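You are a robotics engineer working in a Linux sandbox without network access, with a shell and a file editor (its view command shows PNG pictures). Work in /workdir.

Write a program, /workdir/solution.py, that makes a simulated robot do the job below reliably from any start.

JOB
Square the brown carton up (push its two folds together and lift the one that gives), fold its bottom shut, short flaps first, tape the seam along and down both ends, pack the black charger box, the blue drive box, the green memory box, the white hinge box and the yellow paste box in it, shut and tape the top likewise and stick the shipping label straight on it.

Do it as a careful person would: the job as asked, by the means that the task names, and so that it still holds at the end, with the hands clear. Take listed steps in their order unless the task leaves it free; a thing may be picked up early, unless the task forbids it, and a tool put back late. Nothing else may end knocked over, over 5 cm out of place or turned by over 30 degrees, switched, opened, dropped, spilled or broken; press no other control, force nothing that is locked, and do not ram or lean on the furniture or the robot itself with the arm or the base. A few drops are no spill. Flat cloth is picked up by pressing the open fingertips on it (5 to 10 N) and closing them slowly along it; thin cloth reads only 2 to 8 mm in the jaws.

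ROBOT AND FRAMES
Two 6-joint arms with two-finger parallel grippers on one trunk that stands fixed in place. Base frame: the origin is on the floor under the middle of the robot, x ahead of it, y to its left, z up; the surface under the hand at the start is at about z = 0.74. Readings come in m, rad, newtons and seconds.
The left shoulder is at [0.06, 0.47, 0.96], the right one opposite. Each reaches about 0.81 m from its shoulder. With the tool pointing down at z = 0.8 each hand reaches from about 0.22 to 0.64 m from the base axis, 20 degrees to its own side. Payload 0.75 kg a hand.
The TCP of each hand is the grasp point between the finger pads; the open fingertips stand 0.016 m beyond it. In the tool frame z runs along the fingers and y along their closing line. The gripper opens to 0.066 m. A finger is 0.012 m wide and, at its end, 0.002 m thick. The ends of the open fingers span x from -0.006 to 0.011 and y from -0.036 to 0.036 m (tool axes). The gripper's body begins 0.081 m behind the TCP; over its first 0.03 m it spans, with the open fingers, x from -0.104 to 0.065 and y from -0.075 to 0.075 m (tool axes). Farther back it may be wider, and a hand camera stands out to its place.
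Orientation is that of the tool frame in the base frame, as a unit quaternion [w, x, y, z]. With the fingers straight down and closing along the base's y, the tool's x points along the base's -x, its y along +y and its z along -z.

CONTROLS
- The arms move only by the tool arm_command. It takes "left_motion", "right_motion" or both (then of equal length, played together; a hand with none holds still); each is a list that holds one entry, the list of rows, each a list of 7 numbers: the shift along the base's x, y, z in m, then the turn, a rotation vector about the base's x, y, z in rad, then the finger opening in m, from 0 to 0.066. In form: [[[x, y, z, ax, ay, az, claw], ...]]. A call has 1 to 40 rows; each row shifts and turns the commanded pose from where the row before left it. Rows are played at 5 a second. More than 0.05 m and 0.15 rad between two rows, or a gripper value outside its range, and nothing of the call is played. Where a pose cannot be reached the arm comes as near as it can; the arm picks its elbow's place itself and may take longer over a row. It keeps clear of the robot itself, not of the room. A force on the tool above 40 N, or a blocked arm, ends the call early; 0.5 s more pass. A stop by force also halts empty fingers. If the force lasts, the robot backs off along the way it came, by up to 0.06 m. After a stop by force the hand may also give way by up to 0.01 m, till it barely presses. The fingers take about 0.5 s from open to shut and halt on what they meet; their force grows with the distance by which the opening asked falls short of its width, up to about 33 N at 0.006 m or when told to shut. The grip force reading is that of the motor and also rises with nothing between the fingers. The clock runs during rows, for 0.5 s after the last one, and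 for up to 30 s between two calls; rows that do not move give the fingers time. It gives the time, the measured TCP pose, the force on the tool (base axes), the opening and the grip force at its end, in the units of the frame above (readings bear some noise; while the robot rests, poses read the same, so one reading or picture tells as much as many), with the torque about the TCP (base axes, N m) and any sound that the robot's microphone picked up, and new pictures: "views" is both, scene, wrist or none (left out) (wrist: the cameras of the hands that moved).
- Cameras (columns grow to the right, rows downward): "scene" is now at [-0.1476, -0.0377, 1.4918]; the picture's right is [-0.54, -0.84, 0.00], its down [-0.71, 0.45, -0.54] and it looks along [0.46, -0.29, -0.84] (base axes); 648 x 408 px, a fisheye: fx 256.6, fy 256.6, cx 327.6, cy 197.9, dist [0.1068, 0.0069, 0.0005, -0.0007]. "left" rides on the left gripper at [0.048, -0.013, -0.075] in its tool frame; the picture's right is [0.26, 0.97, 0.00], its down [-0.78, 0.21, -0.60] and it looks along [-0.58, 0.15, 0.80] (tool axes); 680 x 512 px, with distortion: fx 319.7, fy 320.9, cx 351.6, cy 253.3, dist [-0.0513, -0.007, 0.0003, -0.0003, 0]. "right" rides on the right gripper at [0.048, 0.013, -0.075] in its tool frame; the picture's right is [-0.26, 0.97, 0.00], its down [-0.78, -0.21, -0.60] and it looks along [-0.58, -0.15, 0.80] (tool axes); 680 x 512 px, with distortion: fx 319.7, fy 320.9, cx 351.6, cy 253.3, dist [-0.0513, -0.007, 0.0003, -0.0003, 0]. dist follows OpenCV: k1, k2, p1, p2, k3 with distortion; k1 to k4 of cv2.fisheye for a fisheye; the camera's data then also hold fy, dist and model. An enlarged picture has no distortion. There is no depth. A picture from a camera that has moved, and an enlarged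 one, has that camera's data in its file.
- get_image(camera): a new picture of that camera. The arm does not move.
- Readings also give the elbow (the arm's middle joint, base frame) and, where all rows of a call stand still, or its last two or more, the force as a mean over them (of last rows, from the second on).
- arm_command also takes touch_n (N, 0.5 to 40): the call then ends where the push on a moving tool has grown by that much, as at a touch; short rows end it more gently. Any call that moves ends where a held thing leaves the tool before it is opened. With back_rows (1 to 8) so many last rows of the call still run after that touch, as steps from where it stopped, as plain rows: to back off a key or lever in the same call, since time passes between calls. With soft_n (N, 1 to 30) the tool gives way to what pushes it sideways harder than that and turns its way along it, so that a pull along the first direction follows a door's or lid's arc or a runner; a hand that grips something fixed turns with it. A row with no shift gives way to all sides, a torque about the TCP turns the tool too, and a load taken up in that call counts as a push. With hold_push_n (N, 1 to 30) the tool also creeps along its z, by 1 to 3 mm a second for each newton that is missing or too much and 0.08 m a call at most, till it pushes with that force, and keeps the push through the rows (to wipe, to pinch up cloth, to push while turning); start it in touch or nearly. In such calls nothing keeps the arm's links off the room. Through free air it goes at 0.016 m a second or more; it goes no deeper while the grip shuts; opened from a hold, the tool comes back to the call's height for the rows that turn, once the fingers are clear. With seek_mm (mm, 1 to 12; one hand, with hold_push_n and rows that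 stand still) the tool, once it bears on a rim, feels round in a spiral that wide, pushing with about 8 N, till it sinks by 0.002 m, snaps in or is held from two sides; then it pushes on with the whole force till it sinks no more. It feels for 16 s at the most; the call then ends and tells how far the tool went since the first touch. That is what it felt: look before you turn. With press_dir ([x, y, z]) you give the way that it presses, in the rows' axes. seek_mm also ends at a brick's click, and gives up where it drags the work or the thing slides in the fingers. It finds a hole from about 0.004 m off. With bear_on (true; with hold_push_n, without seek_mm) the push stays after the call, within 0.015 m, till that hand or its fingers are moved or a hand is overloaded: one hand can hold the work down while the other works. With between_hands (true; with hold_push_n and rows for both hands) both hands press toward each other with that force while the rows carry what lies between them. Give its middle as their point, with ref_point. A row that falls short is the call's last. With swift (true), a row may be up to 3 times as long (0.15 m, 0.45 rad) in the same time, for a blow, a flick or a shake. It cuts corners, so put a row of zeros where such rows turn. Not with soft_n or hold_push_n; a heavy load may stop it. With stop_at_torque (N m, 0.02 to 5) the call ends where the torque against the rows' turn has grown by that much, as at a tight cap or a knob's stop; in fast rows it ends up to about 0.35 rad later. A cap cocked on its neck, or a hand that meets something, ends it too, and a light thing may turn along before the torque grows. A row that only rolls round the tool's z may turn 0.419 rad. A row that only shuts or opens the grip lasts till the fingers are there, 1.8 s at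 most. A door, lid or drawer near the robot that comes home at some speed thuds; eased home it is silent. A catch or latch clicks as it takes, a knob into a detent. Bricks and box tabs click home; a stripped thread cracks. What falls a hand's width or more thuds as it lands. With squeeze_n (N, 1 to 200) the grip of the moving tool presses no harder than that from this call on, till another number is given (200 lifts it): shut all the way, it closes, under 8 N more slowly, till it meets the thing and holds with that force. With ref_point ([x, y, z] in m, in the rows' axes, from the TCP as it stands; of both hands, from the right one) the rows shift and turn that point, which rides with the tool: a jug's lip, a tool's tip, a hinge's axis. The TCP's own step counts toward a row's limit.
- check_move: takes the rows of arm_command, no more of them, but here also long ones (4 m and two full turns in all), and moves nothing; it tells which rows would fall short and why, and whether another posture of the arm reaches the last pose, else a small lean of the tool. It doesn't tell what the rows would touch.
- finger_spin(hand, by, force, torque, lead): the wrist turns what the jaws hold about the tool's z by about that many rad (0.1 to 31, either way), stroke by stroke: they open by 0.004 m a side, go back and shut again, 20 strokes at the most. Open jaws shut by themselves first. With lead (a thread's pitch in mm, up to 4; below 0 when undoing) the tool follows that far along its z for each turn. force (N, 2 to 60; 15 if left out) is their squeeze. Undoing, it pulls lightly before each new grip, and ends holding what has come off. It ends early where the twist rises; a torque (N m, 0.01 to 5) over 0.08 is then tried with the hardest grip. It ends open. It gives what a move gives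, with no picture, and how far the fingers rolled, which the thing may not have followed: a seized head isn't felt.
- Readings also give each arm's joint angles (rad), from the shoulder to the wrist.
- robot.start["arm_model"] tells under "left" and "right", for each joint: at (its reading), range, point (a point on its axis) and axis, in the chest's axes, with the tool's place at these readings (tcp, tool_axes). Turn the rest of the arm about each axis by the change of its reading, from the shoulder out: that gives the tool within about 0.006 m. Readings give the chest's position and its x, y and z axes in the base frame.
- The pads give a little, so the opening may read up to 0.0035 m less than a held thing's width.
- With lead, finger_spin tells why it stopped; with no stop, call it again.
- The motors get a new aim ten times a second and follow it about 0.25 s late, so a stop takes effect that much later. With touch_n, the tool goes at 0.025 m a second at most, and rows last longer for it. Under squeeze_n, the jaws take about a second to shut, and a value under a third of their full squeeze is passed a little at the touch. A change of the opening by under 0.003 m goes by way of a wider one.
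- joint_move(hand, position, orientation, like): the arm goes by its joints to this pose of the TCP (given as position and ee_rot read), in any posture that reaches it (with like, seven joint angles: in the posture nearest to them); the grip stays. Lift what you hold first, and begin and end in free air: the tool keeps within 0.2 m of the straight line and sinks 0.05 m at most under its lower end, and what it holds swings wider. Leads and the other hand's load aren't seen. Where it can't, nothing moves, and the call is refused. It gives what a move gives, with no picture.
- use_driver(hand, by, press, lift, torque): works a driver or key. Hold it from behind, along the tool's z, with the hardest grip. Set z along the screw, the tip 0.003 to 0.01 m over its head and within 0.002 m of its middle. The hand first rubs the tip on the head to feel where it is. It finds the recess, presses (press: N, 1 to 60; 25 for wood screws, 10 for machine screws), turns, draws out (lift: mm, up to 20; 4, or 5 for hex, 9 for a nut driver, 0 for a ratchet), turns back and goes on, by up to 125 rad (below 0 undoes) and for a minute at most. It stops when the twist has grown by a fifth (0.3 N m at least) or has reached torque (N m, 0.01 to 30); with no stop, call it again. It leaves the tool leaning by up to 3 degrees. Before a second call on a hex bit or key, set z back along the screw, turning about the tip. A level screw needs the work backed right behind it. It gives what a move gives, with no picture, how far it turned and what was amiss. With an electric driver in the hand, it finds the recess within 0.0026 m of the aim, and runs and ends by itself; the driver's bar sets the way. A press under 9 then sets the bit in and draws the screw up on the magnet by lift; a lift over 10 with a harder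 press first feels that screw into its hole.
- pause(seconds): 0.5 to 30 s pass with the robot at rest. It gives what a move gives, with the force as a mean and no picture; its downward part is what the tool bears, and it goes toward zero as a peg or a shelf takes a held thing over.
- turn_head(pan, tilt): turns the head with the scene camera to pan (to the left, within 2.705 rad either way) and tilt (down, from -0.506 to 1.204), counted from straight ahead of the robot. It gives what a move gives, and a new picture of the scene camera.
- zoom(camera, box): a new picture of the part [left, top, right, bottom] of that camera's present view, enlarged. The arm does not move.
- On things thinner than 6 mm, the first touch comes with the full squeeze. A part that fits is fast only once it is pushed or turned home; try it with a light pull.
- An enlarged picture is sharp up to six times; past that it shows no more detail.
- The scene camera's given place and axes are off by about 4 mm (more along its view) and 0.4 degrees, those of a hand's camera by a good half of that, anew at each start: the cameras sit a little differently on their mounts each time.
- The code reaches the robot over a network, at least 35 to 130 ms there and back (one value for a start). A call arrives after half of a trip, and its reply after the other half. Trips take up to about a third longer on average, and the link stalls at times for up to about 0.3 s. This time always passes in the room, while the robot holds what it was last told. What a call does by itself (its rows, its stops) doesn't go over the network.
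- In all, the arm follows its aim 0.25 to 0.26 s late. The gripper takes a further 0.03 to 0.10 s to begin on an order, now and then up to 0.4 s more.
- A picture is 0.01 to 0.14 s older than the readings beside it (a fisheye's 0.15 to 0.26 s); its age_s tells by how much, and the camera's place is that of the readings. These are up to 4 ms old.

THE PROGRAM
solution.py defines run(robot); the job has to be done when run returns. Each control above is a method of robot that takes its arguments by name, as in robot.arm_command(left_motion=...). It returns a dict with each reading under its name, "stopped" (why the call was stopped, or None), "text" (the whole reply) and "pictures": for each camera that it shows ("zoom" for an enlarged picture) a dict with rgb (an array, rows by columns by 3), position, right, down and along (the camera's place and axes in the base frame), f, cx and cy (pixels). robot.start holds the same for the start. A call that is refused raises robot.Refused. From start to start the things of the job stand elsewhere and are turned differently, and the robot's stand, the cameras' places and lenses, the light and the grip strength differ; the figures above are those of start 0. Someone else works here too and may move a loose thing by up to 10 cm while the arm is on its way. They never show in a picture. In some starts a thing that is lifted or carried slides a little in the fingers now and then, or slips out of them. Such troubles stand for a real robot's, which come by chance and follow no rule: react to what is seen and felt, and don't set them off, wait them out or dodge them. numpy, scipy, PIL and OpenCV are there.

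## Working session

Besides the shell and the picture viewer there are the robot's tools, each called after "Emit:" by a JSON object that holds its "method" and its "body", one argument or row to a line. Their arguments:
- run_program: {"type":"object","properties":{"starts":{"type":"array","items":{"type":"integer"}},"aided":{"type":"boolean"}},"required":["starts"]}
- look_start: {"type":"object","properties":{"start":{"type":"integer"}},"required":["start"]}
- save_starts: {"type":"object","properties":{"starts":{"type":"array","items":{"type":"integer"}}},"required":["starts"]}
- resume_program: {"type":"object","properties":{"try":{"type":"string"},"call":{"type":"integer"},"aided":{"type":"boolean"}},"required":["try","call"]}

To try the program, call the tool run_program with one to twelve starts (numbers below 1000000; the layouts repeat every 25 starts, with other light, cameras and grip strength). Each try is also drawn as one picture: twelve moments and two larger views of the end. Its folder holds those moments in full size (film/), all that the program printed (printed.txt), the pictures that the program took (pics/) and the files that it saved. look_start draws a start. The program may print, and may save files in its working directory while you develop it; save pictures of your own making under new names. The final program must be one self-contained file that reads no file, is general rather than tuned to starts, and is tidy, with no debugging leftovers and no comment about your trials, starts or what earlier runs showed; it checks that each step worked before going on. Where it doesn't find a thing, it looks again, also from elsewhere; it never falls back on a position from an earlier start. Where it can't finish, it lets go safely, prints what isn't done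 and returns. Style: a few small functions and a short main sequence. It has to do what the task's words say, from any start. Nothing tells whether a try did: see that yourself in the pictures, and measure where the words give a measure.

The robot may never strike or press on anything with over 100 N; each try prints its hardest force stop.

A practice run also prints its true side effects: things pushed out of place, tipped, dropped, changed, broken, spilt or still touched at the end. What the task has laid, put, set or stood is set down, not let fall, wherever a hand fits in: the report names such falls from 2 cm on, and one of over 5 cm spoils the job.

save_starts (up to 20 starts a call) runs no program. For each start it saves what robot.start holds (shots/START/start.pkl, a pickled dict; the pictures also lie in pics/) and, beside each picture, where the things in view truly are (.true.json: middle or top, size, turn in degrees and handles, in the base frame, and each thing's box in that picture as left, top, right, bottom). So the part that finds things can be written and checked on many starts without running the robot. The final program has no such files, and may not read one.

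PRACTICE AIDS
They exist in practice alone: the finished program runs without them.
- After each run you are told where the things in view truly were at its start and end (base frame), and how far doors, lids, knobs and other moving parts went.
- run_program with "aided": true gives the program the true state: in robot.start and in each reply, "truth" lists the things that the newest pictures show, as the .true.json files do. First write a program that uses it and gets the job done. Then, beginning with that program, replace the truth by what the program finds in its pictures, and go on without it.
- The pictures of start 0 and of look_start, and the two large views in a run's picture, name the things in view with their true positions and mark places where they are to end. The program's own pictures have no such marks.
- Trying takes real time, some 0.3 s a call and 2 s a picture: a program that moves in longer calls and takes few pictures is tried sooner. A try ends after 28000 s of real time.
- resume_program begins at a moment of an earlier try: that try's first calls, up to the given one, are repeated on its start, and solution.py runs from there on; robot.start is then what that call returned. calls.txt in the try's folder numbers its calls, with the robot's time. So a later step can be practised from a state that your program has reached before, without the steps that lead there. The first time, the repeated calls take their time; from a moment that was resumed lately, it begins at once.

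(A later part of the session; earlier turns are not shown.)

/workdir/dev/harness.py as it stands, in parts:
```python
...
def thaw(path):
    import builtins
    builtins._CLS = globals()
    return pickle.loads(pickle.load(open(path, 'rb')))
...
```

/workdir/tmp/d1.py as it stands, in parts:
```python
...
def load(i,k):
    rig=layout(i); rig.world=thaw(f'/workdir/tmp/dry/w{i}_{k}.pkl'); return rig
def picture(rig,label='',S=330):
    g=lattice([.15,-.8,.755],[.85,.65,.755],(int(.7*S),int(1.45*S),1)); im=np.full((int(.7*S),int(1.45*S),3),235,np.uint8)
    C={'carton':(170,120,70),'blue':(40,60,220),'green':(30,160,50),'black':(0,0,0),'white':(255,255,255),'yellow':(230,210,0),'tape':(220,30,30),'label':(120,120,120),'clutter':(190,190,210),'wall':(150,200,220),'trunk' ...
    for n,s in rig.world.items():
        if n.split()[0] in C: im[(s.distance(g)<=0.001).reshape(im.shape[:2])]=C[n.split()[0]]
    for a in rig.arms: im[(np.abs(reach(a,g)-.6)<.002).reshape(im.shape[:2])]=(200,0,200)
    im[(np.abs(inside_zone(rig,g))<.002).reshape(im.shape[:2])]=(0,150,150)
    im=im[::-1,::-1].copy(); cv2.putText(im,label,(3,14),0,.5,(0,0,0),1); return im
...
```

```bash
cd /workdir; cat src/70_tape.py src/75_label.py
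```

```text
# ---------------------------------------------------------------- taping

# The tool's pose on the lying gun's handle, and how far the gun then droops till its handle rests on the gripper.
GUN_GRASP = fingertips([-0.062, -0.015, 0.002], aim(-Z, -Y))
DROOP = 42 * DEG
GUN_HOLD = pose([-0.0625, -0.014, 0.007], turn([5.3 * DEG, -DROOP, -1 * DEG]) @ GUN_GRASP[:3, :3])
# How far the gun twists between the pads per N m that pries them.
PRYING = 5 * DEG
WALL, TOP = BODY[1] + ROLLER_RADIUS, CARD + ROLLER_RADIUS
# A stroke of the roller in the lid's frame: its push, its way through the air, and the stops that it rolls through.
# A place is y, z and the gun's lean in degrees. The stops lie so close that the tape spans a stretch where it does not take.
Stroke = collections.namedtuple("Stroke", "push way stops")
UP_THE_END = Stroke(5.5 * Y, [(-0.19, -0.02, 30), (-0.16, -0.036, 38)], [(-WALL, -0.04, 38), (-WALL, -0.006, 38)])
ONTO_THE_TOP = Stroke(-9 * Z, [(-WALL - 0.003, 0.016, 36), (-0.133, 0.032, 30), (-0.106, 0.03, 12)], [(-0.106, TOP, 8), (-0.07, TOP, 4)])
ALONG = Stroke(-9 * Z, [], [(y, TOP, -8 - 130 * y) for y in np.linspace(-0.057, 0.116, 6)])
DOWN_THE_END = Stroke(-5.5 * Y, [(0.118, TOP + 0.005, -26), (0.13, TOP + 0.005, -44), (0.145, 0.012, -56)],
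                      [(WALL, -0.011, -60), (WALL, -0.045, -60)])
CUT = [(0.144, -0.045, -57), (0.148, -0.056, -46), (0.17, -0.052, -28), (0.185, 0.06, -28)]


def gun_pose(lid, y, z, lean):
    """The gun's frame with its roller over the seam, a little beyond its line as the gun slips only toward the robot."""
    return lid @ pose([0.003, y, z], turn(lean * DEG * X) @ np.c_[-Z, -Y, -X]) @ pose(-ROLLER)


def take_hold(arm, hold):
    """Note that the hand has the gun, with the tool at this pose in the gun's frame."""
    arm.hold = hold
    arm.carry(place(inverse(hold), GUN_OUTLINE), hold[2, :3], GUN_WEIGHT, place(inverse(hold), ROLL), place(inverse(hold), ROLLER))


def plan_gun_grasp(rig):
    grasp = rig.world["tape gun"].frame @ GUN_GRASP
    run = lambda twist: [shifted(grasp, up * Z) @ level(0, 0, 0, twist * DEG) for up in (0.1, 0, 0.22)]
    return rig.plan(rig.right, run, 0.045, touch=("tape gun", "table"), twist=(0, 4, -4, 8, -8))


def take_gun(rig):
    """It is lifted with a light grip, so that it droops. It belongs where it is taken from, unless it came there by slipping out."""
    locate(rig, "tape gun")
    arm, gun, plans = rig.right, rig.world["tape gun"], approach(rig, "tape gun", [plan_gun_grasp(rig)])
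    rig.play(plans, np.s_[1:2], speed=0.1, rest=2, gently=True)
    rig.grip(arm, 0, squeeze=22)
    if abs(arm.width - 0.02) > 0.006:
        raise Failed("the tape gun's handle is not between the fingers")
    take_hold(arm, GUN_HOLD)
    if gun.returned and not gun.at_home:
        gun.home = gun.frame
    rig.gun, gun.returned = rig.world.pop("tape gun"), False
    rig.play(plans, np.s_[2:], speed=0.1, rest=3)
    rig.grip(arm, 0)


def plan_gun_return(rig, home):
    """The gun's head is set on the table, which turns it level between the fingers."""
    arm, foot = rig.right, ROLLER * [1, 0, 0] + 0.01 * X
    grips = np.linspace(GUN_HOLD[:3, 3], GUN_GRASP[:3, 3] + 0.002 * Z, 7) + (arm.hold - GUN_HOLD)[:3, 3] * [1, 1, 0]

    def run(twist, aside):
        lowered = [home @ level(0, aside, 0, twist * DEG) @ pose(foot + turn(droop * Y) @ (grip - foot), GUN_GRASP[:3, :3])
                   for droop, grip in zip(np.linspace(DROOP, 0, 7), grips)]
        return [shifted(lowered[0], 0.06 * Z)] + lowered

    arm.carried, outline = arm.carried[:0], arm.carried
    with rig.supposing({"tape gun": None}):
        plan = rig.plan(arm, run, 0.022, touch=("table",), twist=(0, 5, -5, 10, -10, 15, -15), aside=(0, -0.012))
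    arm.carried = outline
    return plan


def put_gun_back(rig):
    """Lay the gun where it belongs, and see that it lies there."""
    arm, gun = rig.right, rig.gun
    if not len(arm.carried):
        take_gun(rig)
    if arm.holds:
        plan = plan_gun_return(rig, gun.home)
        rig.enter(plan)
        with contextlib.suppress(Failed):
            rig.play([plan], np.s_[1:], speed=0.06, rest=2)
    lose(rig, arm, "tape gun", gun, arm.hold if arm.pose[2, 3] > TABLE + 0.05 else GUN_GRASP)
    rig.grip(arm, 0.045)
    rig.move({arm: [shifted(arm.goal, 0.12 * Z)]})
    park(rig, *rig.arms)
    locate(rig, "tape gun")
    gun.returned = gun.at_home
    if not gun.returned:
        raise Failed("the tape gun does not lie where it belongs")


def plan_over(rig, arm, carton, run, opening, **options):
    """A plan for work on the shut carton with the gun off the table."""
    with rig.supposing({"carton": carton.but(flaps=CARD), "tape gun": None}):
        return rig.plan(arm, run, opening, touch=("carton",), **options)


def plan_roller(rig, carton, way, push=0 * Z, offset=0 * Z, **options):
    def aim_for(stop):
        gun, force = gun_pose(carton.lid @ pose(offset), *stop), carton.lid[:3, :3] @ push
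        tool = gun @ rig.right.hold
        roller, roll = place(gun, [ROLLER, ROLL]) - tool[:3, 3]
        prying = (np.cross(roller, force) + np.cross(roll, GUN_WEIGHT * Z)) @ tool[:3, 2]
        return Aim(tool @ level(0, 0, 0, PRYING * prying), None, force)

    return plan_over(rig, rig.right, carton, lambda: map(aim_for, way), 0.022, beside=parked(rig.left), **options)


def places_of(*strokes):
    return [each for stroke in strokes for each in stroke.way + stroke.stops]


def plan_hold_shut(rig, carton, beside):
    """The left hand's open fingers come down on both long flaps."""
    lid = carton.lid

    def run(tilt, along):
        at = lambda up, force: Aim(lid @ fingertips([0, along, up], slanted(tilt, -Y, X)), None, -force * Z)
        return [at(0.085, 0), at(0.05, 0), at(0.03, 6), at(0.005, 23), at(0.005, 0), at(0.06, 0)]

    return plan_over(rig, rig.left, carton, run, OPEN, beside=beside, tilt=(45, 38, 52), along=(0.06, 0.08))


def plan_hold_down(rig, carton, beside):
    """The left hand's shut fingers bear on the far flap, beside the gun's way."""
    lid = carton.lid

    def run(tilt, swing, across, along, roll):
        toward = heading((swing - 90) * DEG)
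        axes = slanted(tilt, toward, np.cross(Z, toward)) @ turn(roll * DEG * Z)
        at = lambda up, force: Aim(lid @ fingertips([across, along, up], axes), None, -force * Z)
        return [at(0.05, 0), at(0.006, 0), at(0.005, 26), at(0.005, 0), at(0.05, 0)]

    return plan_over(rig, rig.left, carton, run, 0.0, beside=beside, tilt=(45, 35, 55), swing=(-30, -15, -45, -60, 0),
                     across=(0.055, 0.065, 0.075), along=(0.06, 0.08, 0.1), roll=(0, 90, -90))


def plan_taping(rig, carton):
    first, second = places_of(UP_THE_END, ONTO_THE_TOP), places_of(ALONG, DOWN_THE_END) + CUT
    yield plan_roller(rig, carton, first + second)
    yield plan_hold_shut(rig, carton, plan_roller(rig, carton, first))
    yield plan_hold_down(rig, carton, plan_roller(rig, carton, second))


def plan_gun_work(rig, carton):
    """All that the arms do to take the gun, tape the carton and lay the gun back."""
    with rig.supposing({"carton": carton}):
        grasp = plan_gun_grasp(rig)
    yield grasp
    take_hold(rig.right, GUN_HOLD)
    plans = list(plan_taping(rig, carton))
    with rig.supposing({"carton": carton.but(flaps=CARD)}):
        plans.append(plan_gun_return(rig, rig.world["tape gun"].frame))
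    rig.right.carry()
    yield from plans


def plan_closing(rig, carton):
    """All that the arms do to shut and tape the upper flaps."""
    return itertools.chain(plan_long_flaps(rig, carton), plan_short_flaps(rig, carton), plan_gun_work(rig, carton))


def roll(rig, carton, way, push=0 * Z, offset=0 * Z):
    """Take the roller along a way while the left hand braces the carton against it; tell whether tape was heard to run."""
    plan = plan_roller(rig, carton, way, push, offset, onward=True)
    if plan.score < -0.1:
        raise Failed("the tape gun cannot follow the seam")
    brace = Aim(push=rig.left.push * Z - 0.7 * push[1] * carton.lid[:3, 1])
    rig.heard = ""
    rig.move({rig.right: plan.run, rig.left: [brace] * len(way)}, speed=0.035 if push.any() else 0.06, spin=0.4)
    probe(rig, carton)
    return "rip" in rig.heard


def sunk(arm, push):
    """How far the roller has gone beyond its aim, as a shift in the axes in which its push is given."""
    return unit(push) * np.clip(place(arm.pose - arm.goal, arm.contact) @ unit(arm.push), 0, 0.005)


def land(rig, carton, stroke, stop):
    """Set the roller on at a stop, harder and deeper and then to either side, till the tape takes.

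    Gives the push and the offset with which to roll on."""
    clear = -0.007 * unit(stroke.push)
    for aside in np.outer((0, 0.007, -0.007), X):
        roll(rig, carton, [stop], offset=aside + clear)
        locate(rig, "carton")
        if stroke is not UP_THE_END:
            find_hold(rig, 3.5 * DEG)
        roll(rig, carton, [stop], offset=aside + clear / 2)
        offset = aside
        for share in (1, 1.2, 1.4, 1.6):
            taken = roll(rig, carton, [stop], share * stroke.push, offset)
            offset = offset + sunk(rig.right, stroke.push)
            if taken:
                return (share + 0.1) * stroke.push, offset
        roll(rig, carton, [stop], offset=aside + clear)
    note("no rip at", stop)
    return 1.3 * stroke.push, 0 * Z


def lay_tape(rig, carton, stroke):
    """Roll through a stroke's stops, and land anew wherever the tape has not come along."""
    if stroke.way:
        roll(rig, carton, stroke.way)
    push, offset = land(rig, carton, stroke, stroke.stops[0])
    for stop in stroke.stops[1:]:
        if roll(rig, carton, [stop], push, offset):
            offset = offset + sunk(rig.right, push)
        else:
            push, offset = land(rig, carton, stroke, stop)


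def lay_strip(rig, carton):
    """Roll one strip up the right end wall, along the seam and down the left end wall, and cut it."""
    first, shut, _ = plan_taping(rig, carton)
    first, shut = approach(rig, "carton", [first, shut], close=False)
    find_hold(rig, 0.8 * DEG)
    rig.play([shut], np.s_[1:4], speed=0.05, rest=2)
    carton.flaps = CARD
    lay_tape(rig, carton, UP_THE_END)
    lay_tape(rig, carton, ONTO_THE_TOP)
    roll(rig, carton, ONTO_THE_TOP.stops[-1:], offset=0.005 * Z)
    rig.play([shut], np.s_[4:], speed=0.1)
    down = plan_hold_down(rig, carton, plan_roller(rig, carton, places_of(ALONG, DOWN_THE_END) + CUT, onward=True))
    rig.enter(down)
    rig.play([down], np.s_[1:3], speed=0.05)
    lay_tape(rig, carton, ALONG)
    lay_tape(rig, carton, DOWN_THE_END)
    roll(rig, carton, CUT)
    rig.play([down], np.s_[3:], speed=0.1)


def seam_views(rig, carton):
    """Pictures of the top by the head, and of each end wall by a hand."""
    yield rig.survey(carton.corners)
    for arm in rig.arms:
        wall = place(carton.lid, [0, arm.side * BODY[1], -0.01])
        square = wrap(bearing(-arm.side * carton.lid[:3, 1]) - bearing(wall - arm.shoulder)) / DEG
        plan = plan_lookout(rig, arm, wall, square + np.array([0, -20, 20, -40, 40]))
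        if sound([plan]):
            yield glance(rig, plan)


def bare_places(carton, views):
    """Those places along the seam, and down to 3 cm on the end walls, that are no more orange than the card beside them."""
    places = np.array([[0, y, CARD] for y in np.linspace(-0.11, 0.11, 12)]
                      + [[0, side * BODY[1], -depth] for side in (-1, 1) for depth in (0.015, 0.031)])
    normals = np.where(places[:, 2:] > 0, Z, np.sign(places) * Y) @ carton.lid[:3, :3].T
    across = place(carton.lid, places[:, None] + np.outer((-0.036, -0.012, 0.012, 0.036), X))
    orange = np.full(len(places), np.nan)
    for view in views:
        _, red, yellow = np.einsum("pkt,k->tp", view.tones_at(view.pixels(across)), [-0.5, 0.5, 0.5, -0.5])
        faced = (unit(view.eye - across[:, 1]) * normals).sum(1) > 0.25
        orange = np.fmax(orange, np.where(faced, red + np.maximum(yellow, 0) / 2, np.nan))
    note("orange", np.round(orange * 100))
    return places[orange < 0.1]


def tape_seam(rig, carton):
    make_ready(rig, carton, plan_gun_work)
    try:
        take_gun(rig)
        locate(rig, "carton")
        lay_strip(rig, carton)
    except Failed:
        carton.flaps = AJAR
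        back_off(rig)
        raise
    finally:
        if "tape gun" not in rig.world:
            persist(rig, put_gun_back)
    locate(rig, "carton")
    views = list(seam_views(rig, carton))
    keep("tape", dict(carton=carton, views=[pack_view(v) for v in views]))
    if len(bare_places(carton, views)):
        raise Failed("the tape has a gap or a short end")


# ---------------------------------------------------------------- the label

PINCH = 0.014


def label_grasp(tilt, roll):
    """The tool's pose in the label's frame, whose x runs from the free end."""
    return fingertips([PINCH - LABEL[0], 0, 0], slanted(90 - tilt, X, roll * Z))


def plan_peel(rig, label):
    def run(tilt, roll):
        grasp = label_grasp(tilt, roll)
        return [label @ shifted(grasp, shift) for shift in ([-0.04, 0, 0.035], [-0.022, 0, 0.002], 0 * Z, [-0.01, 0, 0.02], [0, 0, 0.06], [-0.01, 0, 0.14])]

    return rig.plan(rig.left, run, 0.022, touch=("label feeder",), tilt=(25, 32), roll=(1, -1))


def label_place(carton):
    """The label's frame on the near half of the top, as the board shows it."""
    return carton.lid @ level(-0.032, 0, CARD, -np.pi / 2)


def plan_lay(rig, carton, grasp):
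    """The label's far end touches first; the hand then sinks on an arc about it, and at last slips out from under it."""
    free = 2 * LABEL[0] - PINCH

    def run():
        arc = [[free - np.sqrt(free ** 2 - min(up, 0.05) ** 2), 0, up] for up in (0.09, 0.05, 0.035, 0.02, 0.01, 0.0035)]
        away = [[0, 0, 0.008], [-0.03, 0, 0.008], [-0.06, 0, 0.07]]
        return [label_place(carton) @ shifted(grasp, shift) for shift in arc + away]

    return plan_over(rig, rig.left, carton, run, 0.01)


def plan_rub(rig, carton, opening, stops, **options):
    """The right hand's two fingertips go along the label: stops of (along, up, push)."""
    def run(tilt, end):
        axes = level(0, 0, 0, end)[:3, :3] @ slanted(tilt, X, Y)
        return [Aim(label_place(carton) @ fingertips([along, 0, up], axes), None, -push * Z) for along, up, push in stops]

    return plan_over(rig, rig.right, carton, run, opening, tilt=(0, -15, 15, -30, 30), end=(0, np.pi), **options)


def find_label(rig, carton):
    """A sighting of the label about where it belongs on the carton."""
    locate(rig, "carton")
    look = Look([(Solid(pose(), LABEL), "white")], 0.01)
    seen = look.fit([rig.survey(carton.corners)], label_place(carton), [0.012, 0.012, 0, 0, 0, 0.1])
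    note("label", seen.share, gap(label_place(carton), seen.frame))
    return seen


def peel_label(rig):
    """Pinch the label's free end and draw it up off the feeder; it then hangs from the fingers at a slant."""
    arm = rig.left
    locate(rig, "label feeder")
    (plan,) = approach(rig, "label feeder", [plan_peel(rig, rig.world["label feeder"].frame @ pose(LABEL_SEAT))], close=False)
    rig.play([plan], np.s_[1:3], speed=0.04, rest=2)
    rig.grip(arm, 0)
    arm.hold = label_grasp(**plan.choice)
    hanging = inverse(arm.hold) @ turned(np.eye(4), 28 * DEG * Y, place(arm.hold, TIP * Z))
    rig.play([plan], np.s_[3:], speed=0.04)
    arm.carry(place(hanging, lattice(-LABEL, LABEL, (8, 6, 1))))


def hover_label(rig, carton):
    """Bring the label over its place, see that it is in the fingers, and give the plan to lay it."""
    arm = rig.left
    locate(rig, "carton")
    outline, arm.carried = arm.carried, arm.carried[:0]
    lay = plan_lay(rig, carton, arm.hold)
    arm.carried = outline
    (lay,) = approach(rig, "carton", [lay], close=False)
    arm.carry()
    points = place(arm.pose, outline)
    white = tinted(tones_of(rig.survey(points), points), *TINTS["white"])
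    note("label in hand", np.nanmean(white))
    snap(rig, "label", block(carton.lid[:3, 3], [0.1, 0.12, 0.04]))
    snap(rig, "labelw", arm=arm)
    if np.nansum(white) < 0.12 * np.isfinite(white).sum():
        raise Failed("the label is not between the fingers")
    return lay


def lay_label(rig, carton, lay):
    """The right hand holds the label's far half down while the left one lets go."""
    rig.play([lay], np.s_[1:6], speed=0.03)
    press = plan_rub(rig, carton, 0.04, [(0.035, 0.06, 0), (0.035, 0.002, 0), (0.035, 0, 5), (0.035, 0, 0), (0.035, 0.05, 0)])
    rig.enter(press)
    rig.play([press], np.s_[1:3], speed=0.05)
    rig.move({rig.left: [lay.run[6]._replace(opening=0.009)]}, speed=0.01, rest=3)
    rig.play([lay], np.s_[7:8], speed=0.02)
    rig.play([lay], np.s_[8:], speed=0.08)
    rig.play([press], np.s_[3:], speed=0.08)
    park(rig, *rig.arms)


def stick_label(rig, carton):
    if not len(rig.left.carried):
        if find_label(rig, carton).share > 0.45:
            return
        peel_label(rig)
    lay_label(rig, carton, hover_label(rig, carton))
    if not sure(find_label(rig, carton)):
        raise Failed("the label does not lie on the carton")


def rub_label(rig, carton):
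    """Press the label on all over, and see that it lies straight."""
    stops = [stop for along in (0.045, 0.015, -0.015, -0.045) for stop in ((along, 0.012, 0), (along, 0, 6), (along, 0.012, 0))]
    for opening in (0.062, 0.02):
        plan = plan_rub(rig, carton, opening, [(0.045, 0.04, 0)] + stops + [(-0.045, 0.04, 0)])
        rig.play(approach(rig, "carton", [plan], close=False), np.s_[1:], speed=0.05)
    park(rig, rig.right)
    seen = find_label(rig, carton)
    if not sure(seen) or abs(gap(label_place(carton), seen.frame)[5]) > 8 * DEG:
        raise Failed("the label does not lie straight")
```

```bash
cd /workdir; cat dev/truthsense.py dev/harness.py tmp/d1.py; cat dev/lg.sh; ls runs/071_start48/pics | head -20; ls runs/071_start48
```

```text
def layout_truth(i):
    import json; d={}
    for c in ['scene','left','right']:
        for t in json.load(open(f'/workdir/shots/{i%25}/pics/000_{c}.true.json'))['things']: d[t['name']]=t
    return {**json.load(open('/workdir/dev/extra_truth.json'))[str(i%25)],**d}
def pack_view(v):
    d={k:x for k,x in v.__dict__.items() if k not in('rgb','tones','arm')}; d['arm']=v.arm and v.arm.name
    d['jpg']=cv2.imencode('.jpg',v.rgb,[1,97])[1]; d['mask']=cv2.imencode('.png',np.isnan(v.tones[...,0]).astype(np.uint8))[1]; return d
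def unpack_view(d,mask=True):
    v=View.__new__(View); v.__dict__.update(d); v.rgb=cv2.imdecode(d['jpg'],1)
    if mask: v.tones[cv2.imdecode(d['mask'],0)>0]=np.nan
    return v
def true_frame(rig,name,guess):
    f=getattr(rig,'fresh',{})
    if name in BOXES and name in f:
        t=f[name]; a=bearing(guess[:3,0]); return level(*t['centre'],a+wrap(t['yaw']*DEG-a,np.pi))
    if name=='tape gun' and 'red tape gun' in f: t=f['red tape gun']; return level(*t['centre'][:2],TABLE,t['yaw']*DEG)
    if name=='label feeder' and 'shipping label' in f: t=f['shipping label']; return level(*t['centre'],(t['yaw']+90)*DEG)@pose(-LABEL_SEAT)
    if name=='held gun' and 'red tape gun' in f: return truegun(rig,guess@pose(ROLLER))@pose(-ROLLER)
    if name=='carton' and 'brown carton' in f:
        c=rig.world['carton']; B,a=truebox(rig); y=unit(B[:3,0]*[1,1,0]); y*=np.sign(y@guess[:3,1]); F=level(B[0,3],B[1,3],TABLE,bearing(y)-np.pi/2)
        if c.tumbles==0: F=level(*f['brown carton']['centre'][:2],TABLE,bearing(y)-np.pi/2)
        return F
@contextlib.contextmanager
def hush():
    global note; n=note; note=lambda *a:0
    try: yield
    finally: note=n
def witness(rig,name,s,views):
    with hush():
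        try: F=true_frame(rig,name,s.frame)
        except Exception: F=None
    P=pose(ROLLER) if name=='held gun' else np.eye(4); old=rig.right.pose@inverse(rig.right.hold) if name=='held gun' else rig.world[name].frame
    fmt=lambda g:'%.0f %.0f %.0f %.1f'%(*g[:3]*1000,np.linalg.norm(g[3:])/DEG)
    note('SEE',name.split()[0],''.join(v.arm.name[0] if v.arm else 'h' for v in views),'%.2f %.2f'%s[:2],'moved',fmt(gap(old@P,s.frame@P)),'err',fmt(gap(F@P,s.frame@P)) if F is not None else '?',
         *(['lean',rig.world['carton'].lean,angles(rig)] if name=='carton' else []))
    rig.seen=getattr(rig,'seen',0)+1
    keep('see%d_%s'%(rig.seen,name.split()[0]),dict(name=name,s=s,views=[pack_view(v) for v in views],true=F,old=old,thing=rig.world.get(name) if name=='carton' else None,hold=getattr(rig.right,'hold',None)))
def probe(rig,c):
    R=rig.right; want=inverse(c.lid)@R.goal@inverse(R.hold)@pose(ROLLER); got=inverse(c.lid)@R.pose@inverse(R.hold)@pose(ROLLER)
    note('ROLL want',np.round(want[:3,3]*1000),'got',np.round(got[:3,3]*1000),'w%.1f'%(R.width*1000),'T%.2f'%(getattr(rig,'torque',Z)@c.lid[:3,0]),rig.heard.replace('heard: ',' ')[-40:])
def job(rig,first=0,last=99):
    for k,(what,step) in list(enumerate(steps()))[first:last]:
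        note('STEP',k,what); rig.step=k
        persist(rig,lambda rig:step(rig,rig.world['carton']))
        c=rig.world['carton']; snap(rig,'step%02d'%k,c.corners); rig.step=k+1; checkpoint(rig)
def run(robot):
    try: main(robot); print('END')
    except Exception as e:
        note(traceback.format_exc()); print('ERR step',getattr(_RIG,'step',-1),'call',getattr(_RIG,'calls',0),str(e)[:100],[f.name for f in traceback.extract_tb(e.__traceback__)][-4:])
# ======== development harness ========
import re, pickle, os, sys, time, traceback
np.set_printoptions(precision=3, suppress=True, linewidth=200)
_LOG = None
_RIG = None
def note(*a):
    global _LOG
    if _LOG is None: _LOG = open('log.txt', 'a')
    print('[%s]' % (getattr(_RIG, 'calls', '-')), *[round(x, 4) if isinstance(x, float) else x for x in a], file=_LOG, flush=True)
def keep(name, what):
    pickle.dump(freeze(what), open('%03d_%s.pkl' % (getattr(_RIG, 'calls', 0), name), 'wb'))
def freeze(o):
    import io
    class P(pickle.Pickler):
        def reducer_override(self, x):
            if isinstance(x, type) and x.__module__ == Rig.__module__: return (eval, ('__import__("builtins")._CLS[%r]' % x.__name__,))
            return NotImplemented
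    b = io.BytesIO(); P(b).dump(o); return b.getvalue()
def thaw(path):
    import builtins
    builtins._CLS = globals()
    return pickle.loads(pickle.load(open(path, 'rb')))
_call = Rig.call
def _traced(self, control, **k):
    global _RIG
    _RIG = self
    r = _call(self, control, **k)
    self.calls = getattr(self, 'calls', 0) + 1
    if control in ('arm_command', 'pause', 'joint_move'):
        s = ''
        with open('raw.pkl','ab') as f: pickle.dump([(self.calls,a.name,a.command,a.reading,a.joints,a.force,r[a.name+'_wrist_torque'],r['stopped'],list(k)) for a in self.arms],f)
        for a in self.arms:
            if control != 'arm_command' or a.name + '_motion' in k:
                g = gap(a.goal, a.pose)
                s += ' %s p%s e%s r%.1f F%s w%.1f %s' % (a.name[0].upper(), np.round(a.pose[:3, 3], 3), np.round(g[:3] * 1000).astype(int), np.linalg.norm(g[3:]) / DEG, np.round(a.force).astype(int), a.width * 1000, np.round(a.joints, 1) if control!='arm_command' or len(k[a.name+'_motion'][0])>14 else '')
        note('t%.0f' % r['t'], s, {x: y for x, y in k.items() if 'motion' not in x and control!='joint_move'} or '', *[l.replace('the force on the tool changed by as much as was asked','touch').replace('; the commanded pose now lies on the row\'s line, as far along as the tool got','')[:200] for l in r['text'].split('\n') if not re.match(r'(t:|left_|right_|chest|head|left joints|right joints|stops so far)',l)])
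    if 'right_wrist_torque' in r: self.torque=np.array(r['right_wrist_torque'])
    if r.get('truth'): self.truth = {**getattr(self, 'truth', {}), **{t['name']: t for t in r['truth']}}; self.fresh = {t['name']: t for t in r['truth']}
    return r
Rig.call = _traced
def checkpoint(rig, name=''):
    robot = rig.robot
    rig.robot = None
    pickle.dump(freeze(rig), open('ck_%d.pkl' % rig.calls, 'wb'))
    rig.robot = robot
    note('CHECKPOINT', name, rig.calls)
    if name: print('ck', name, rig.calls)
def restore(robot, run=None, call=None):
    """state of the earlier try whose readings match the resumed start"""
    global _RIG
    import glob
    rig = thaw('/workdir/runs/%s/ck_%d.pkl' % (run, call))
    rig.robot = robot
    _RIG = rig
    return rig
def angles(rig):
    return {''.join(w[0] for w in k[13:].split()): t['now'] for k, t in getattr(rig, 'fresh', {}).items() if 'now' in t}
def snap(rig, name, points=None, arm=None):
    v = rig.look(arm) if arm else rig.survey(points)
    cv2.imwrite('s%03d_%s.png' % (rig.calls, name), v.rgb[:, :, ::-1])
    c = getattr(rig, 'fresh', {}).get('brown carton')
    note('snap', name, c and (c['centre'], c['yaw'], c['tilt'], c['size']), angles(rig))
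    keep(name, pack_view(v))
    return v

def seat(arm):
    s=-arm.side
    return pose([0.048,0.013*s,-0.075],Rotation.from_matrix(np.c_[[-0.26*s,0.97,0],[-0.78,-0.21*s,-0.6],[-0.58,-0.15*s,0.8]]).as_matrix())
def viewpose(arm,target,dist,axes):
    """TCP pose with these axes whose camera has the target in the picture's middle-top"""
    c=seat(arm); d=unit(c[:3,2]-0.15*c[:3,1])
    return pose(np.array(target)-axes@(c[:3,3]+dist*d),axes)
def wz(rig,arm,name,pts,v=None):
    v=v or rig.look(arm); u=v.pixels(np.array(pts)).reshape(-1,2); m=(u.max(0)+u.min(0))/2; h=np.ptp(u,axis=0).max()/2
    z=View(rig.call('zoom',camera=arm.name,box=[int(max(0,m[0]-h)),int(max(0,m[1]-h)),int(min(680,m[0]+h)),int(min(512,m[1]+h))])['pictures']['zoom'])
    z.pose=v.pose@inverse(v.told)@z.told
    cv2.imwrite('s%03d_%s.png'%(rig.calls,name),z.rgb[:,:,::-1]); keep(name,z); return z

HALF=np.array([0.1235,0.0935,0.05])
def truebox(rig):
    """carton frame from truth: x to the left wall, z to the top, y to the back wall"""
    t=rig.truth; c=np.array(t['brown carton']['centre']); f=rig.fresh
    for k in ('left wall','right wall','back wall'):
        if 'brown carton '+k in f: z=-unit(f['brown carton '+k]['axis']); break
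    else: z=None
    for k,s in (('front bottom flap',1),('back bottom flap',-1),('front top flap',-1),('back top flap',1)):
        if 'brown carton '+k in f: x=s*unit(f['brown carton '+k]['axis']); break
    else: x=None
    y=unit(np.cross(z,x)); x=np.cross(y,z)
    w=[f['brown carton '+k]['now'] for k in ('left wall','right wall') if 'brown carton '+k in f]+[180-f['brown carton back wall']['now'] for k in [0] if 'brown carton back wall' in f]
    a=np.mean(w)*DEG
    B=pose(c+0.00175*y+0.09*(y*np.sin(a)-x*np.cos(a)),np.c_[x,y,z]); note('box',B[:3,3],x,z,a/DEG)
    return B,a
def trueflat(rig):
    t=rig.truth['brown carton']; return pose(np.r_[t['centre'][:2],TABLE],turn(Z*(t['yaw']+90)*DEG))
def truegun(rig,guess):
    """frame at the roller's middle from truth; guess = its rough pose"""
    g=getattr(rig,'fresh',{}).get('red tape gun')
    if not g: note('no gun truth'); return guess
    c=np.array(g['centre']); h=np.array(g['handles'][0])-c
    def res(v):
        M=turn(v)@guess[:3,:3]; w=np.hypot(*M[:2,0])
        return np.r_[(M@[-0.093,-0.017,0]-h)/0.001,(np.arccos(M[2,2])/DEG-g['tilt'])/0.5,w*wrap(bearing(M[:,0])-g['yaw']*DEG)/DEG/0.5,v/0.2]
    s=optimize.least_squares(res,np.zeros(3)); M=turn(s.x)@guess[:3,:3]
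    out=pose(c+M@[0.139,-0.052,0],M); note('truegun',gap(guess,out)[:3]*1000,gap(guess,out)[3:]/DEG,s.fun[:5]); return out
import sys; sys.path.insert(0,'/workdir/dev')
import sim
from sim import *
def load(i,k):
    rig=layout(i); rig.world=thaw(f'/workdir/tmp/dry/w{i}_{k}.pkl'); return rig
def picture(rig,label='',S=330):
    g=lattice([.15,-.8,.755],[.85,.65,.755],(int(.7*S),int(1.45*S),1)); im=np.full((int(.7*S),int(1.45*S),3),235,np.uint8)
    C={'carton':(170,120,70),'blue':(40,60,220),'green':(30,160,50),'black':(0,0,0),'white':(255,255,255),'yellow':(230,210,0),'tape':(220,30,30),'label':(120,120,120),'clutter':(190,190,210),'wall':(150,200,220),'trunk':(90,90,90)}
    for n,s in rig.world.items():
        if n.split()[0] in C: im[(s.distance(g)<=0.001).reshape(im.shape[:2])]=C[n.split()[0]]
    for a in rig.arms: im[(np.abs(reach(a,g)-.6)<.002).reshape(im.shape[:2])]=(200,0,200)
    im[(np.abs(inside_zone(rig,g))<.002).reshape(im.shape[:2])]=(0,150,150)
    im=im[::-1,::-1].copy(); cv2.putText(im,label,(3,14),0,.5,(0,0,0),1); return im
def tally():
    c=collections.Counter((a[1].split('.')[0].replace('plan_',''),a[2][0],a[5].split('@')[0]) for a in LOG if a[0]=='plan' and a[3]<.15); LOG.clear(); return c.most_common(7)
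def sheet(ims,cols=2):
    ims=ims+[0*ims[0]]*(-len(ims)%cols); cv2.imwrite('/workdir/tmp/a.png',np.vstack([np.hstack(ims[k:k+cols]) for k in range(0,len(ims),cols)])[...,::-1])
if __name__=='__main__':
    sheet([picture(load(*map(int,a.split('_'))),a) for a in sys.argv[1:]])
#!/bin/bash
# lg.sh run start from to : compact log between calls
cd /workdir; awk -v a=${3:-0} -v b=${4:-9999} '{n=substr($1,2)+0} $1~/^\[[0-9]+\]/ && n>=a && n<=b' runs/$1_start$2/log.txt | grep -vE "\] (way|plan|box|CHECKPOINT|bundle|scan|snap) " | grep -E "${G:-.}" | sed -E "s/ \[[-0-9. ]{20,}\]//g; s/ r[0-9.]+ F/ F/g; s/\[ +/[/g; s/ +/ /g; s/([^0-9])0\./\1./g; s/'//g" | cut -c1-${W:-190}
000_left.json
000_left.png
000_right.json
000_right.png
000_scene.json
000_scene.png
006_left.json
006_left.png
007_right.json
007_right.png
009_left.json
009_left.png
010_right.json
010_right.png
013_left.json
013_left.png
014_right.json
014_right.png
017_left.json
017_left.png
043_see1_carton.pkl
047_see2_carton.pkl
060_see3_carton.pkl
061_step00.pkl
062_see4_carton.pkl
071_see5_carton.pkl
084_see6_carton.pkl
085_step01.pkl
086_see7_carton.pkl
091_see8_carton.pkl
095_short.pkl
099_see9_carton.pkl
101_step02.pkl
107_see10_carton.pkl
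111_long.pkl
117_see11_carton.pkl
119_step03.pkl
120_see12_tape.pkl
122_see13_tape.pkl
126_see14_carton.pkl
130_see15_carton.pkl
133_see16_carton.pkl
135_see17_held.pkl
140_see18_held.pkl
152_see19_carton.pkl
153_see20_held.pkl
161_see21_held.pkl
175_see22_tape.pkl
176_see23_carton.pkl
183_tape.pkl
184_step04.pkl
185_see24_carton.pkl
194_see25_carton.pkl
206_see26_carton.pkl
207_step05.pkl
208_see27_carton.pkl
217_see28_carton.pkl
229_see29_carton.pkl
230_step06.pkl
231_see30_carton.pkl
232_see31_blue.pkl
234_see32_blue.pkl
238_see33_blue.pkl
240_see34_carton.pkl
241_see35_blue.pkl
243_see36_blue.pkl
249_see37_carton.pkl
254_stowed.pkl
255_step07.pkl
258_see38_carton.pkl
262_step08.pkl
264_see39_carton.pkl
265_see40_green.pkl
267_see41_green.pkl
271_see42_green.pkl
273_see43_carton.pkl
274_see44_green.pkl
281_see45_carton.pkl
282_see46_green.pkl
289_see47_carton.pkl
290_see48_green.pkl
297_see49_carton.pkl
298_see50_green.pkl
calls.txt
ck_101.pkl
ck_119.pkl
ck_184.pkl
ck_207.pkl
ck_230.pkl
ck_255.pkl
ck_262.pkl
ck_42.pkl
ck_61.pkl
ck_85.pkl
film
film.png
log.txt
pics
printed.txt
raw.pkl
s061_step00.png
s085_step01.png
s095_short.png
s101_step02.png
s111_long.png
s119_step03.png
s184_step04.png
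s207_step05.png
s230_step06.png
s254_stowed.png
s255_step07.png
s262_step08.png
solution.py
```

```bash
cd /workdir; cat > tmp/k1.py <<'E'
import sys; sys.path.insert(0,'/workdir/tmp')
from d1 import *
rig=thaw('/workdir/runs/071_start48/ck_262.pkl')
a=picture(rig,'48',S=600)
b=cv2.imread('/workdir/runs/071_start48/pics/000_scene.png')[...,::-1]
import glob
print(sorted(glob.glob('/workdir/runs/071_start48/pics/*'))[-40:])
cv2.imwrite('/workdir/tmp/a.png',a[...,::-1])
E
cd tmp; python3 k1.py; cd ..; python3 - <<'E'
import json
d={}
for c in ['scene','left','right']:
    for t in json.load(open(f'/workdir/shots/23/pics/000_{c}.true.json'))['things']: d[t['name']]=t
for k,t in d.items(): print(k,{x:t[x] for x in t if x in('centre','size','yaw','tilt','top')})
E
```

```text
['/workdir/runs/071_start48/pics/281_right.json', '/workdir/runs/071_start48/pics/281_right.png', '/workdir/runs/071_start48/pics/286_right.json', '/workdir/runs/071_start48/pics/286_right.png', '/workdir/runs/071_start48/pics/287_zoom.json', '/workdir/runs/071_start48/pics/287_zoom.png', '/workdir/runs/071_start48/pics/292_right.json', '/workdir/runs/071_start48/pics/292_right.png', '/workdir/runs/071_start48/pics/293_zoom.json', '/workdir/runs/071_start48/pics/293_zoom.png', '/workdir/runs/071_start48/pics/296_right.json', '/workdir/runs/071_start48/pics/296_right.png', '/workdir/runs/071_start48/pics/297_zoom.json', '/workdir/runs/071_start48/pics/297_zoom.png', '/workdir/runs/071_start48/pics/301_zoom.json', '/workdir/runs/071_start48/pics/301_zoom.png', '/workdir/runs/071_start48/pics/303_zoom.json', '/workdir/runs/071_start48/pics/303_zoom.png', '/workdir/runs/071_start48/pics/304_zoom.json', '/workdir/runs/071_start48/pics/304_zoom.png', '/workdir/runs/071_start48/pics/307_left.json', '/workdir/runs/071_start48/pics/307_left.png',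 '/workdir/runs/071_start48/pics/311_left.json', '/workdir/runs/071_start48/pics/311_left.png', '/workdir/runs/071_start48/pics/313_zoom.json', '/workdir/runs/071_start48/pics/313_zoom.png', '/workdir/runs/071_start48/pics/314_zoom.json', '/workdir/runs/071_start48/pics/314_zoom.png', '/workdir/runs/071_start48/pics/321_zoom.json', '/workdir/runs/071_start48/pics/321_zoom.png', '/workdir/runs/071_start48/pics/322_zoom.json', '/workdir/runs/071_start48/pics/322_zoom.png', '/workdir/runs/071_start48/pics/330_zoom.json', '/workdir/runs/071_start48/pics/330_zoom.png', '/workdir/runs/071_start48/pics/331_zoom.json', '/workdir/runs/071_start48/pics/331_zoom.png', '/workdir/runs/071_start48/pics/338_zoom.json', '/workdir/runs/071_start48/pics/338_zoom.png', '/workdir/runs/071_start48/pics/339_zoom.json', '/workdir/runs/071_start48/pics/339_zoom.png']
brown carton {'centre': [0.364, -0.16, 0.742], 'size': [0.24, 0.101, 0.004], 'yaw': -95.0, 'tilt': 0}
black charger box {'centre': [0.238, 0.144, 0.758], 'size': [0.1, 0.055, 0.036], 'yaw': -127.0, 'tilt': 0}
brown carton inside {'top': [0.32, -0.156, 0.833], 'size': [0.228, 0.168], 'yaw': -95.0}
blue drive box {'centre': [0.342, 0.096, 0.751], 'size': [0.105, 0.052, 0.022], 'yaw': 79.0, 'tilt': 0}
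green memory box {'centre': [0.603, 0.118, 0.749], 'size': [0.095, 0.042, 0.019], 'yaw': 49.0, 'tilt': 0}
white hinge box {'centre': [0.567, -0.109, 0.754], 'size': [0.085, 0.05, 0.028], 'yaw': 73.0, 'tilt': 0}
yellow paste box {'centre': [0.584, -0.25, 0.751], 'size': [0.11, 0.032, 0.022], 'yaw': -76.0, 'tilt': 0}
shipping label {'centre': [0.438, 0.084, 0.815], 'size': [0.091, 0.12, 0.0], 'yaw': -86.0, 'tilt': 0}
brown carton back wall {'centre': [0.348, -0.339, 0.752]}
label feeder {'centre': [0.461, 0.086, 0.777], 'size': [0.12, 0.118, 0.075], 'yaw': -86.0, 'tilt': 0}
brown carton left wall {'centre': [0.367, -0.13, 0.749]}
brown carton back bottom flap {'centre': [0.252, -0.331, 0.752]}
brown carton front bottom flap {'centre': [0.268, -0.152, 0.742]}
brown carton left bottom flap {'centre': [0.275, -0.122, 0.749]}
brown carton back top flap {'centre': [0.444, -0.348, 0.752]}
brown carton front top flap {'centre': [0.46, -0.168, 0.742]}
```

View /workdir/tmp/a.png

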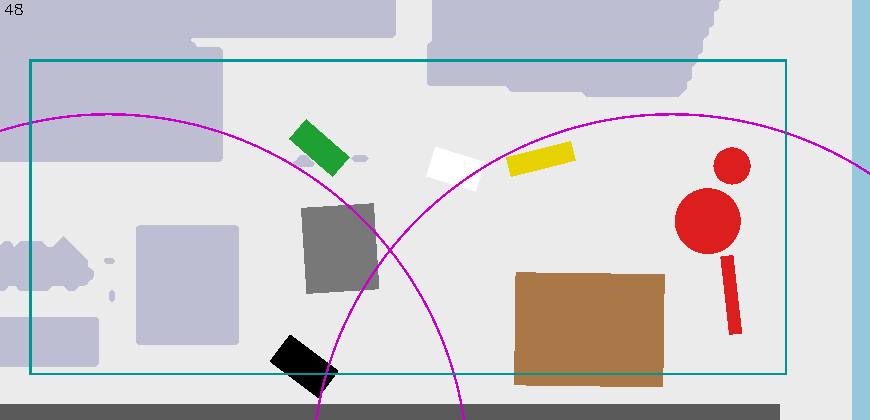

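View /workdir/runs/071_start48/film.png

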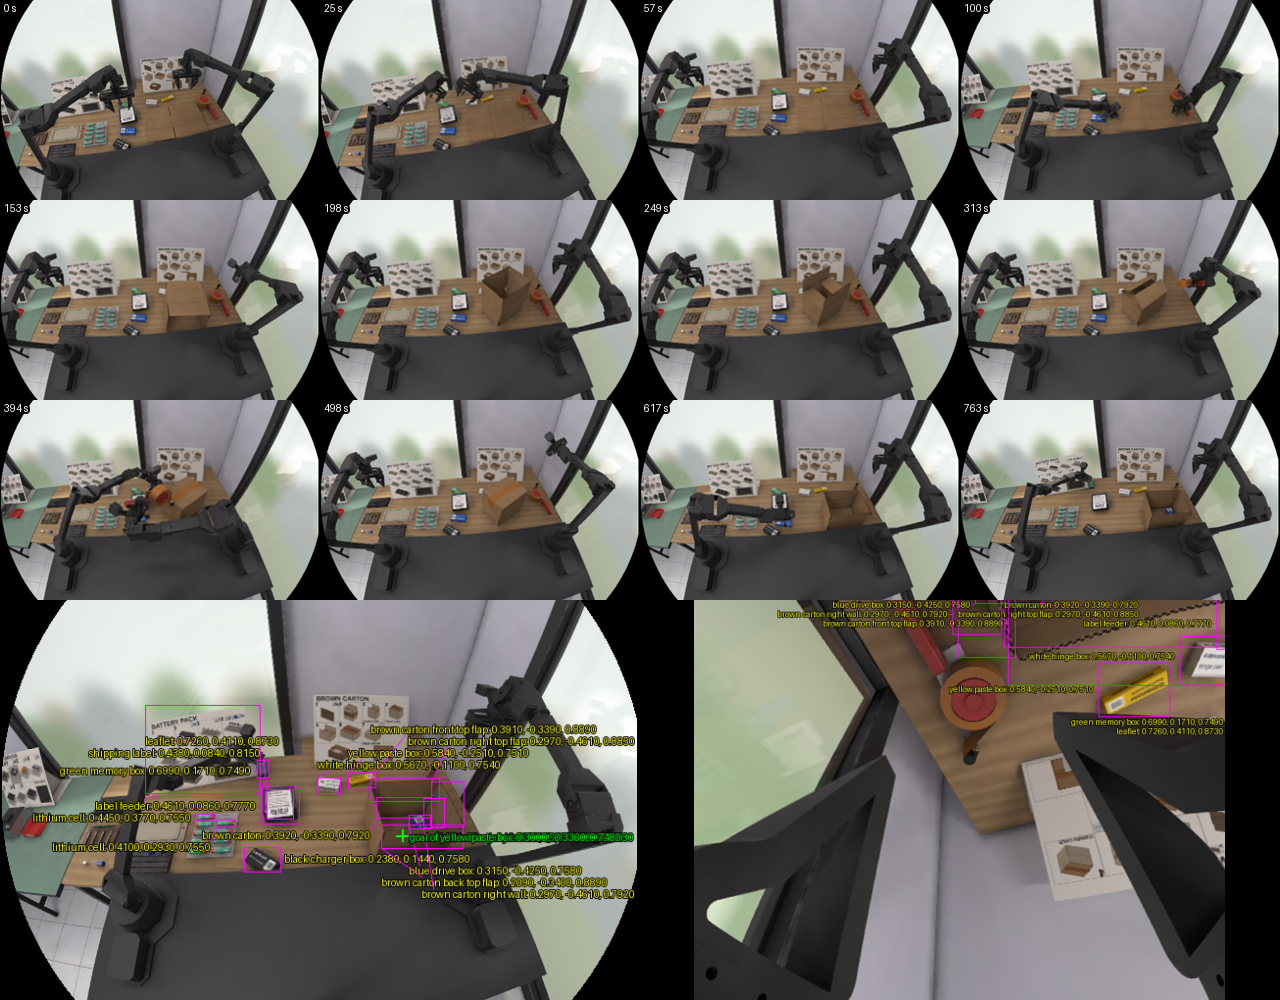

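```bash
cd /workdir; cat dev/data.py | head -60; ls runs/071_start48/pics | grep zoom | head -30; G="SEE|TROUBLE|STEP|aside| L p" dev/lg.sh 071 48 262 285
```

```text
"""dataset access: from data import *"""
import sys; sys.path.insert(0,'/workdir/dev')
from dv import *
STARTS=[i for i in range(25) if i!=19]
def dataset(i):
    d=glob.glob(f'/workdir/runs/06[78]_start{i}')[0]
    rig=thaw(d+'/ck_47.pkl'); cal=thaw(glob.glob(d+'/*_calibration.pkl')[0]); sur=thaw(d+'/047_survey.pkl')
    rig.left.errors,rig.right.errors,rig.head_errors=np.split(pickle.load(open('/workdir/dev/newerr.pkl','rb'))[i],[22,44])
    for v in cal+sur:
        if v.arm:
            v.arm=rig.left if v.arm.side>0 else rig.right; v.pose=v.arm.camera_pose(v,v.arm.errors)
        else: v.pose=v.told@pose(rig.head_errors[:3],turn(rig.head_errors[3:]))
    T={**layout_truth(i),**json.load(open(d+'/truth.json'))}
    return rig,cal,sur,T
def virtual(views,pts,size=648):
    """a synthetic scene zoom from tiles that share one eye"""
    eye=views[0].eye; r=unit(np.array(pts)-eye); al=unit(r.mean(0)); right=unit(np.cross(al,Z)); down=np.cross(al,right)
    q=np.c_[r@right,r@down]/(r@al)[:,None]; f=size/2/np.abs(q).max()
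    v=View(dict(rgb=np.zeros((size,size,3),np.uint8),f=f,cx=size/2-.5,cy=size/2-.5,right=right,down=down,along=al,position=eye))
    P=eye+v.rays(np.stack(np.meshgrid(np.arange(size),np.arange(size)),-1).astype(float))
    for t in views[::-1]:
        m=t.shows(P); s=t.focal[0]/f; im=cv2.GaussianBlur(t.rgb,(0,0),0.4*s) if s>1.3 else t.rgb
        v.rgb[m]=t.sample(P,im)[m]
    v.balance=views[0].balance; v.arm=None
    return v
def balance(views):
    P=lattice([.25,-.5,TABLE],[.65,.25,TABLE],(20,30,1))
    for v in views: v.balance=0; v.blind=[]; v.__dict__.pop('tones',None)
    t=np.vstack([v.tones_at(v.pixels(P)[None])[0] for v in views]); t=t[tinted(t,(3.5,.08,.15),(5.5,.35,.5))>.5]; b=np.median(t,0)
    for v in views: v.balance=b; del v.tones
    return b
def show(v,look,frame,col=(255,0,255),im=None):
    im=v.rgb.copy() if im is None else im; eye=place(inverse(frame),v.eye)
    seen=~np.any([s.hides(eye,look.edges[:,0]) for s in look.solids],0)
    for u in v.pixels(place(frame,look.edges[seen,0])):
        if np.abs(u).max()<5000: cv2.circle(im,tuple(int(x) for x in np.round(u*16)),14,col,-1,cv2.LINE_AA,4)
    return im
BLIND=np.vstack([FINGER*[1.15,1.15,1],lattice([-.03,-.004,-.062],[.03,.03,-.062],(2,2,1))])
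def prepared(i):
    rig,cal,sur,T=dataset(i); b=balance(sur)
    for v in cal:
        if not v.arm: v.balance=b; v.blind=[]
    for a in rig.arms:
        vs=[v for v in cal if v.arm is a]; balance(vs)
        for v in vs:
            tool=v.pose@inverse(v.seat); v.blind=[place(tool,(BLIND+OPEN/2*Y)*[1,s,1]) for s in (1,-1)]
    return rig,cal,sur,T

def fake(i):
    """a rig whose head zooms are made from the dataset's tiles"""
    rig,cal,sur,T=prepared(i); rig.heard=""; rig.balance=collections.defaultdict(float,head=sur[0].balance); rig.head_errors=np.zeros(6)
    def call(control,**k):
        v=virtual(sur,rig._pts); P=v.pose
        return {'pictures':{'zoom':dict(rgb=v.rgb,f=v.focal[0],cx=v.centre[0],cy=v.centre[1],position=P[:3,3],right=P[:3,0],down=P[:3,1],along=P[:3,2])}}
    def survey(pts): rig._pts=pts; return Rig.survey(rig,pts)
    rig.call=call; rig.survey=survey
    return rig,cal,T
def true_frames(T):
    F={k:level(*T[k]['centre'],T[k]['yaw']*DEG) for k in BOXES}
    t=T['brown carton']; F['carton']=level(*t['centre'][:2],TABLE,(t['yaw']+90)*DEG)
036_zoom.json
036_zoom.png
037_zoom.json
037_zoom.png
038_zoom.json
038_zoom.png
039_zoom.json
039_zoom.png
040_zoom.json
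040_zoom.png
041_zoom.json
041_zoom.png
043_zoom.json
043_zoom.png
044_zoom.json
044_zoom.png
045_zoom.json
045_zoom.png
046_zoom.json
046_zoom.png
047_zoom.json
047_zoom.png
048_zoom.json
048_zoom.png
049_zoom.json
049_zoom.png
050_zoom.json
050_zoom.png
056_zoom.json
056_zoom.png
[262] STEP 9 pack the green memory box
[264] SEE carton h .12 .49 moved -0 -7 0 .2 err -0 -0 0 1.2 lean .0 {rtf: -.0, ftf: .6, btf: .7, rw: 88.0, ltf: -.0}
[265] SEE green h .32 .59 moved -0 -1 0 .7 err 0 -1 0 .8
[266] t697 L p[.597 .12 .824] e[-2 -2 0] F[-6 3 1] w25.7 
[267] SEE green l .43 .70 moved 1 -0 0 .5 err 1 -1 0 .3
[268] t699 L p[.596 .12 .782] e[-4 -1 -1] F[-2 1 2] w25.7 
[269] t701 L p[.597 .12 .777] e[-3 -2 4] F[-7 4 7] w25.7 
[270] t706 L p[.667 .194 .826] e[3 4 1] F[2 0 -3] w25.7 
[271] SEE green l .41 .69 moved 9 11 0 2.0 err 1 -1 0 .2
[272] t711 L p[.346 .497 1.115] e[-1 -1 0] F[2 0 2] w65.7 
[273] SEE carton h .12 .49 moved -0 0 0 .1 err -0 -0 0 1.0 lean .0 {rtf: -.0, ftf: .6, btf: .7, rw: 88.0, ltf: -.0}
[274] SEE green h .50 .72 moved -1 0 0 .2 err 0 -1 0 .0
[275] t717 L p[.698 .247 .97 ] e[29 48 148] F[1 -1 5] w25.4 stopped in row 18 (left hand): the force on the tool passed its limit at 44 N (the readings are from after the stop); the commande
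[276] t718 L p[.698 .247 .972] e[1 0 2] F[3 -1 1] w25.4 R p[.346 -.498 1.119] e[1 1 2] F[-1 0 1] w65.7 
[276] TROUBLE a move was cut short (stopped in row 18 (left hand): the force on the tool passed its limit at 44 N (the readings are from after the stop); the commanded pose is now the measur
[277] t719 L p[.698 .247 .972] e[0 0 0] F[-2 1 1] w25.4 R p[.346 -.498 1.119] e[1 1 2] F[0 0 0] w65.7 
[278] t720 L p[.699 .247 .973] e[1 0 1] F[4 -1 1] w37.5 
[279] t722 L p[.678 .255 1.021] e[0 0 -1] F[6 -2 0] w37.5 
[280] t726 L p[.348 .498 1.114] e[2 0 -1] F[3 0 2] w65.7 
[281] SEE carton h .12 .49 moved -0 -0 0 .0 err -1 -1 0 1.1 lean .0 {rtf: -.0, ftf: .6, btf: .7, rw: 88.0, ltf: -.0}
[282] SEE green h .50 .72 moved -0 -0 0 .0 err 0 -1 0 .0
[283] t731 L p[.708 .261 1.018] e[40 61 197] F[4 -1 0] w26.6 stopped in row 18 (left hand): the force on the tool passed its limit at 40 N (the readings are from after the stop); the command
[284] t732 L p[.707 .263 1.016] e[-1 2 -2] F[-3 2 -1] w26.9 R p[.346 -.498 1.119] e[0 1 1] F[0 0 0] w65.7 
[284] TROUBLE a move was cut short (stopped in row 18 (left hand): the force on the tool passed its limit at 40 N (the readings are from after the stop); the commanded pose is now the measur
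[285] t733 L p[.708 .262 1.017] e[1 0 1] F[4 -1 0] w26.9 R p[.346 -.498 1.119] e[0 1 1] F[0 1 0] w65.7 
```

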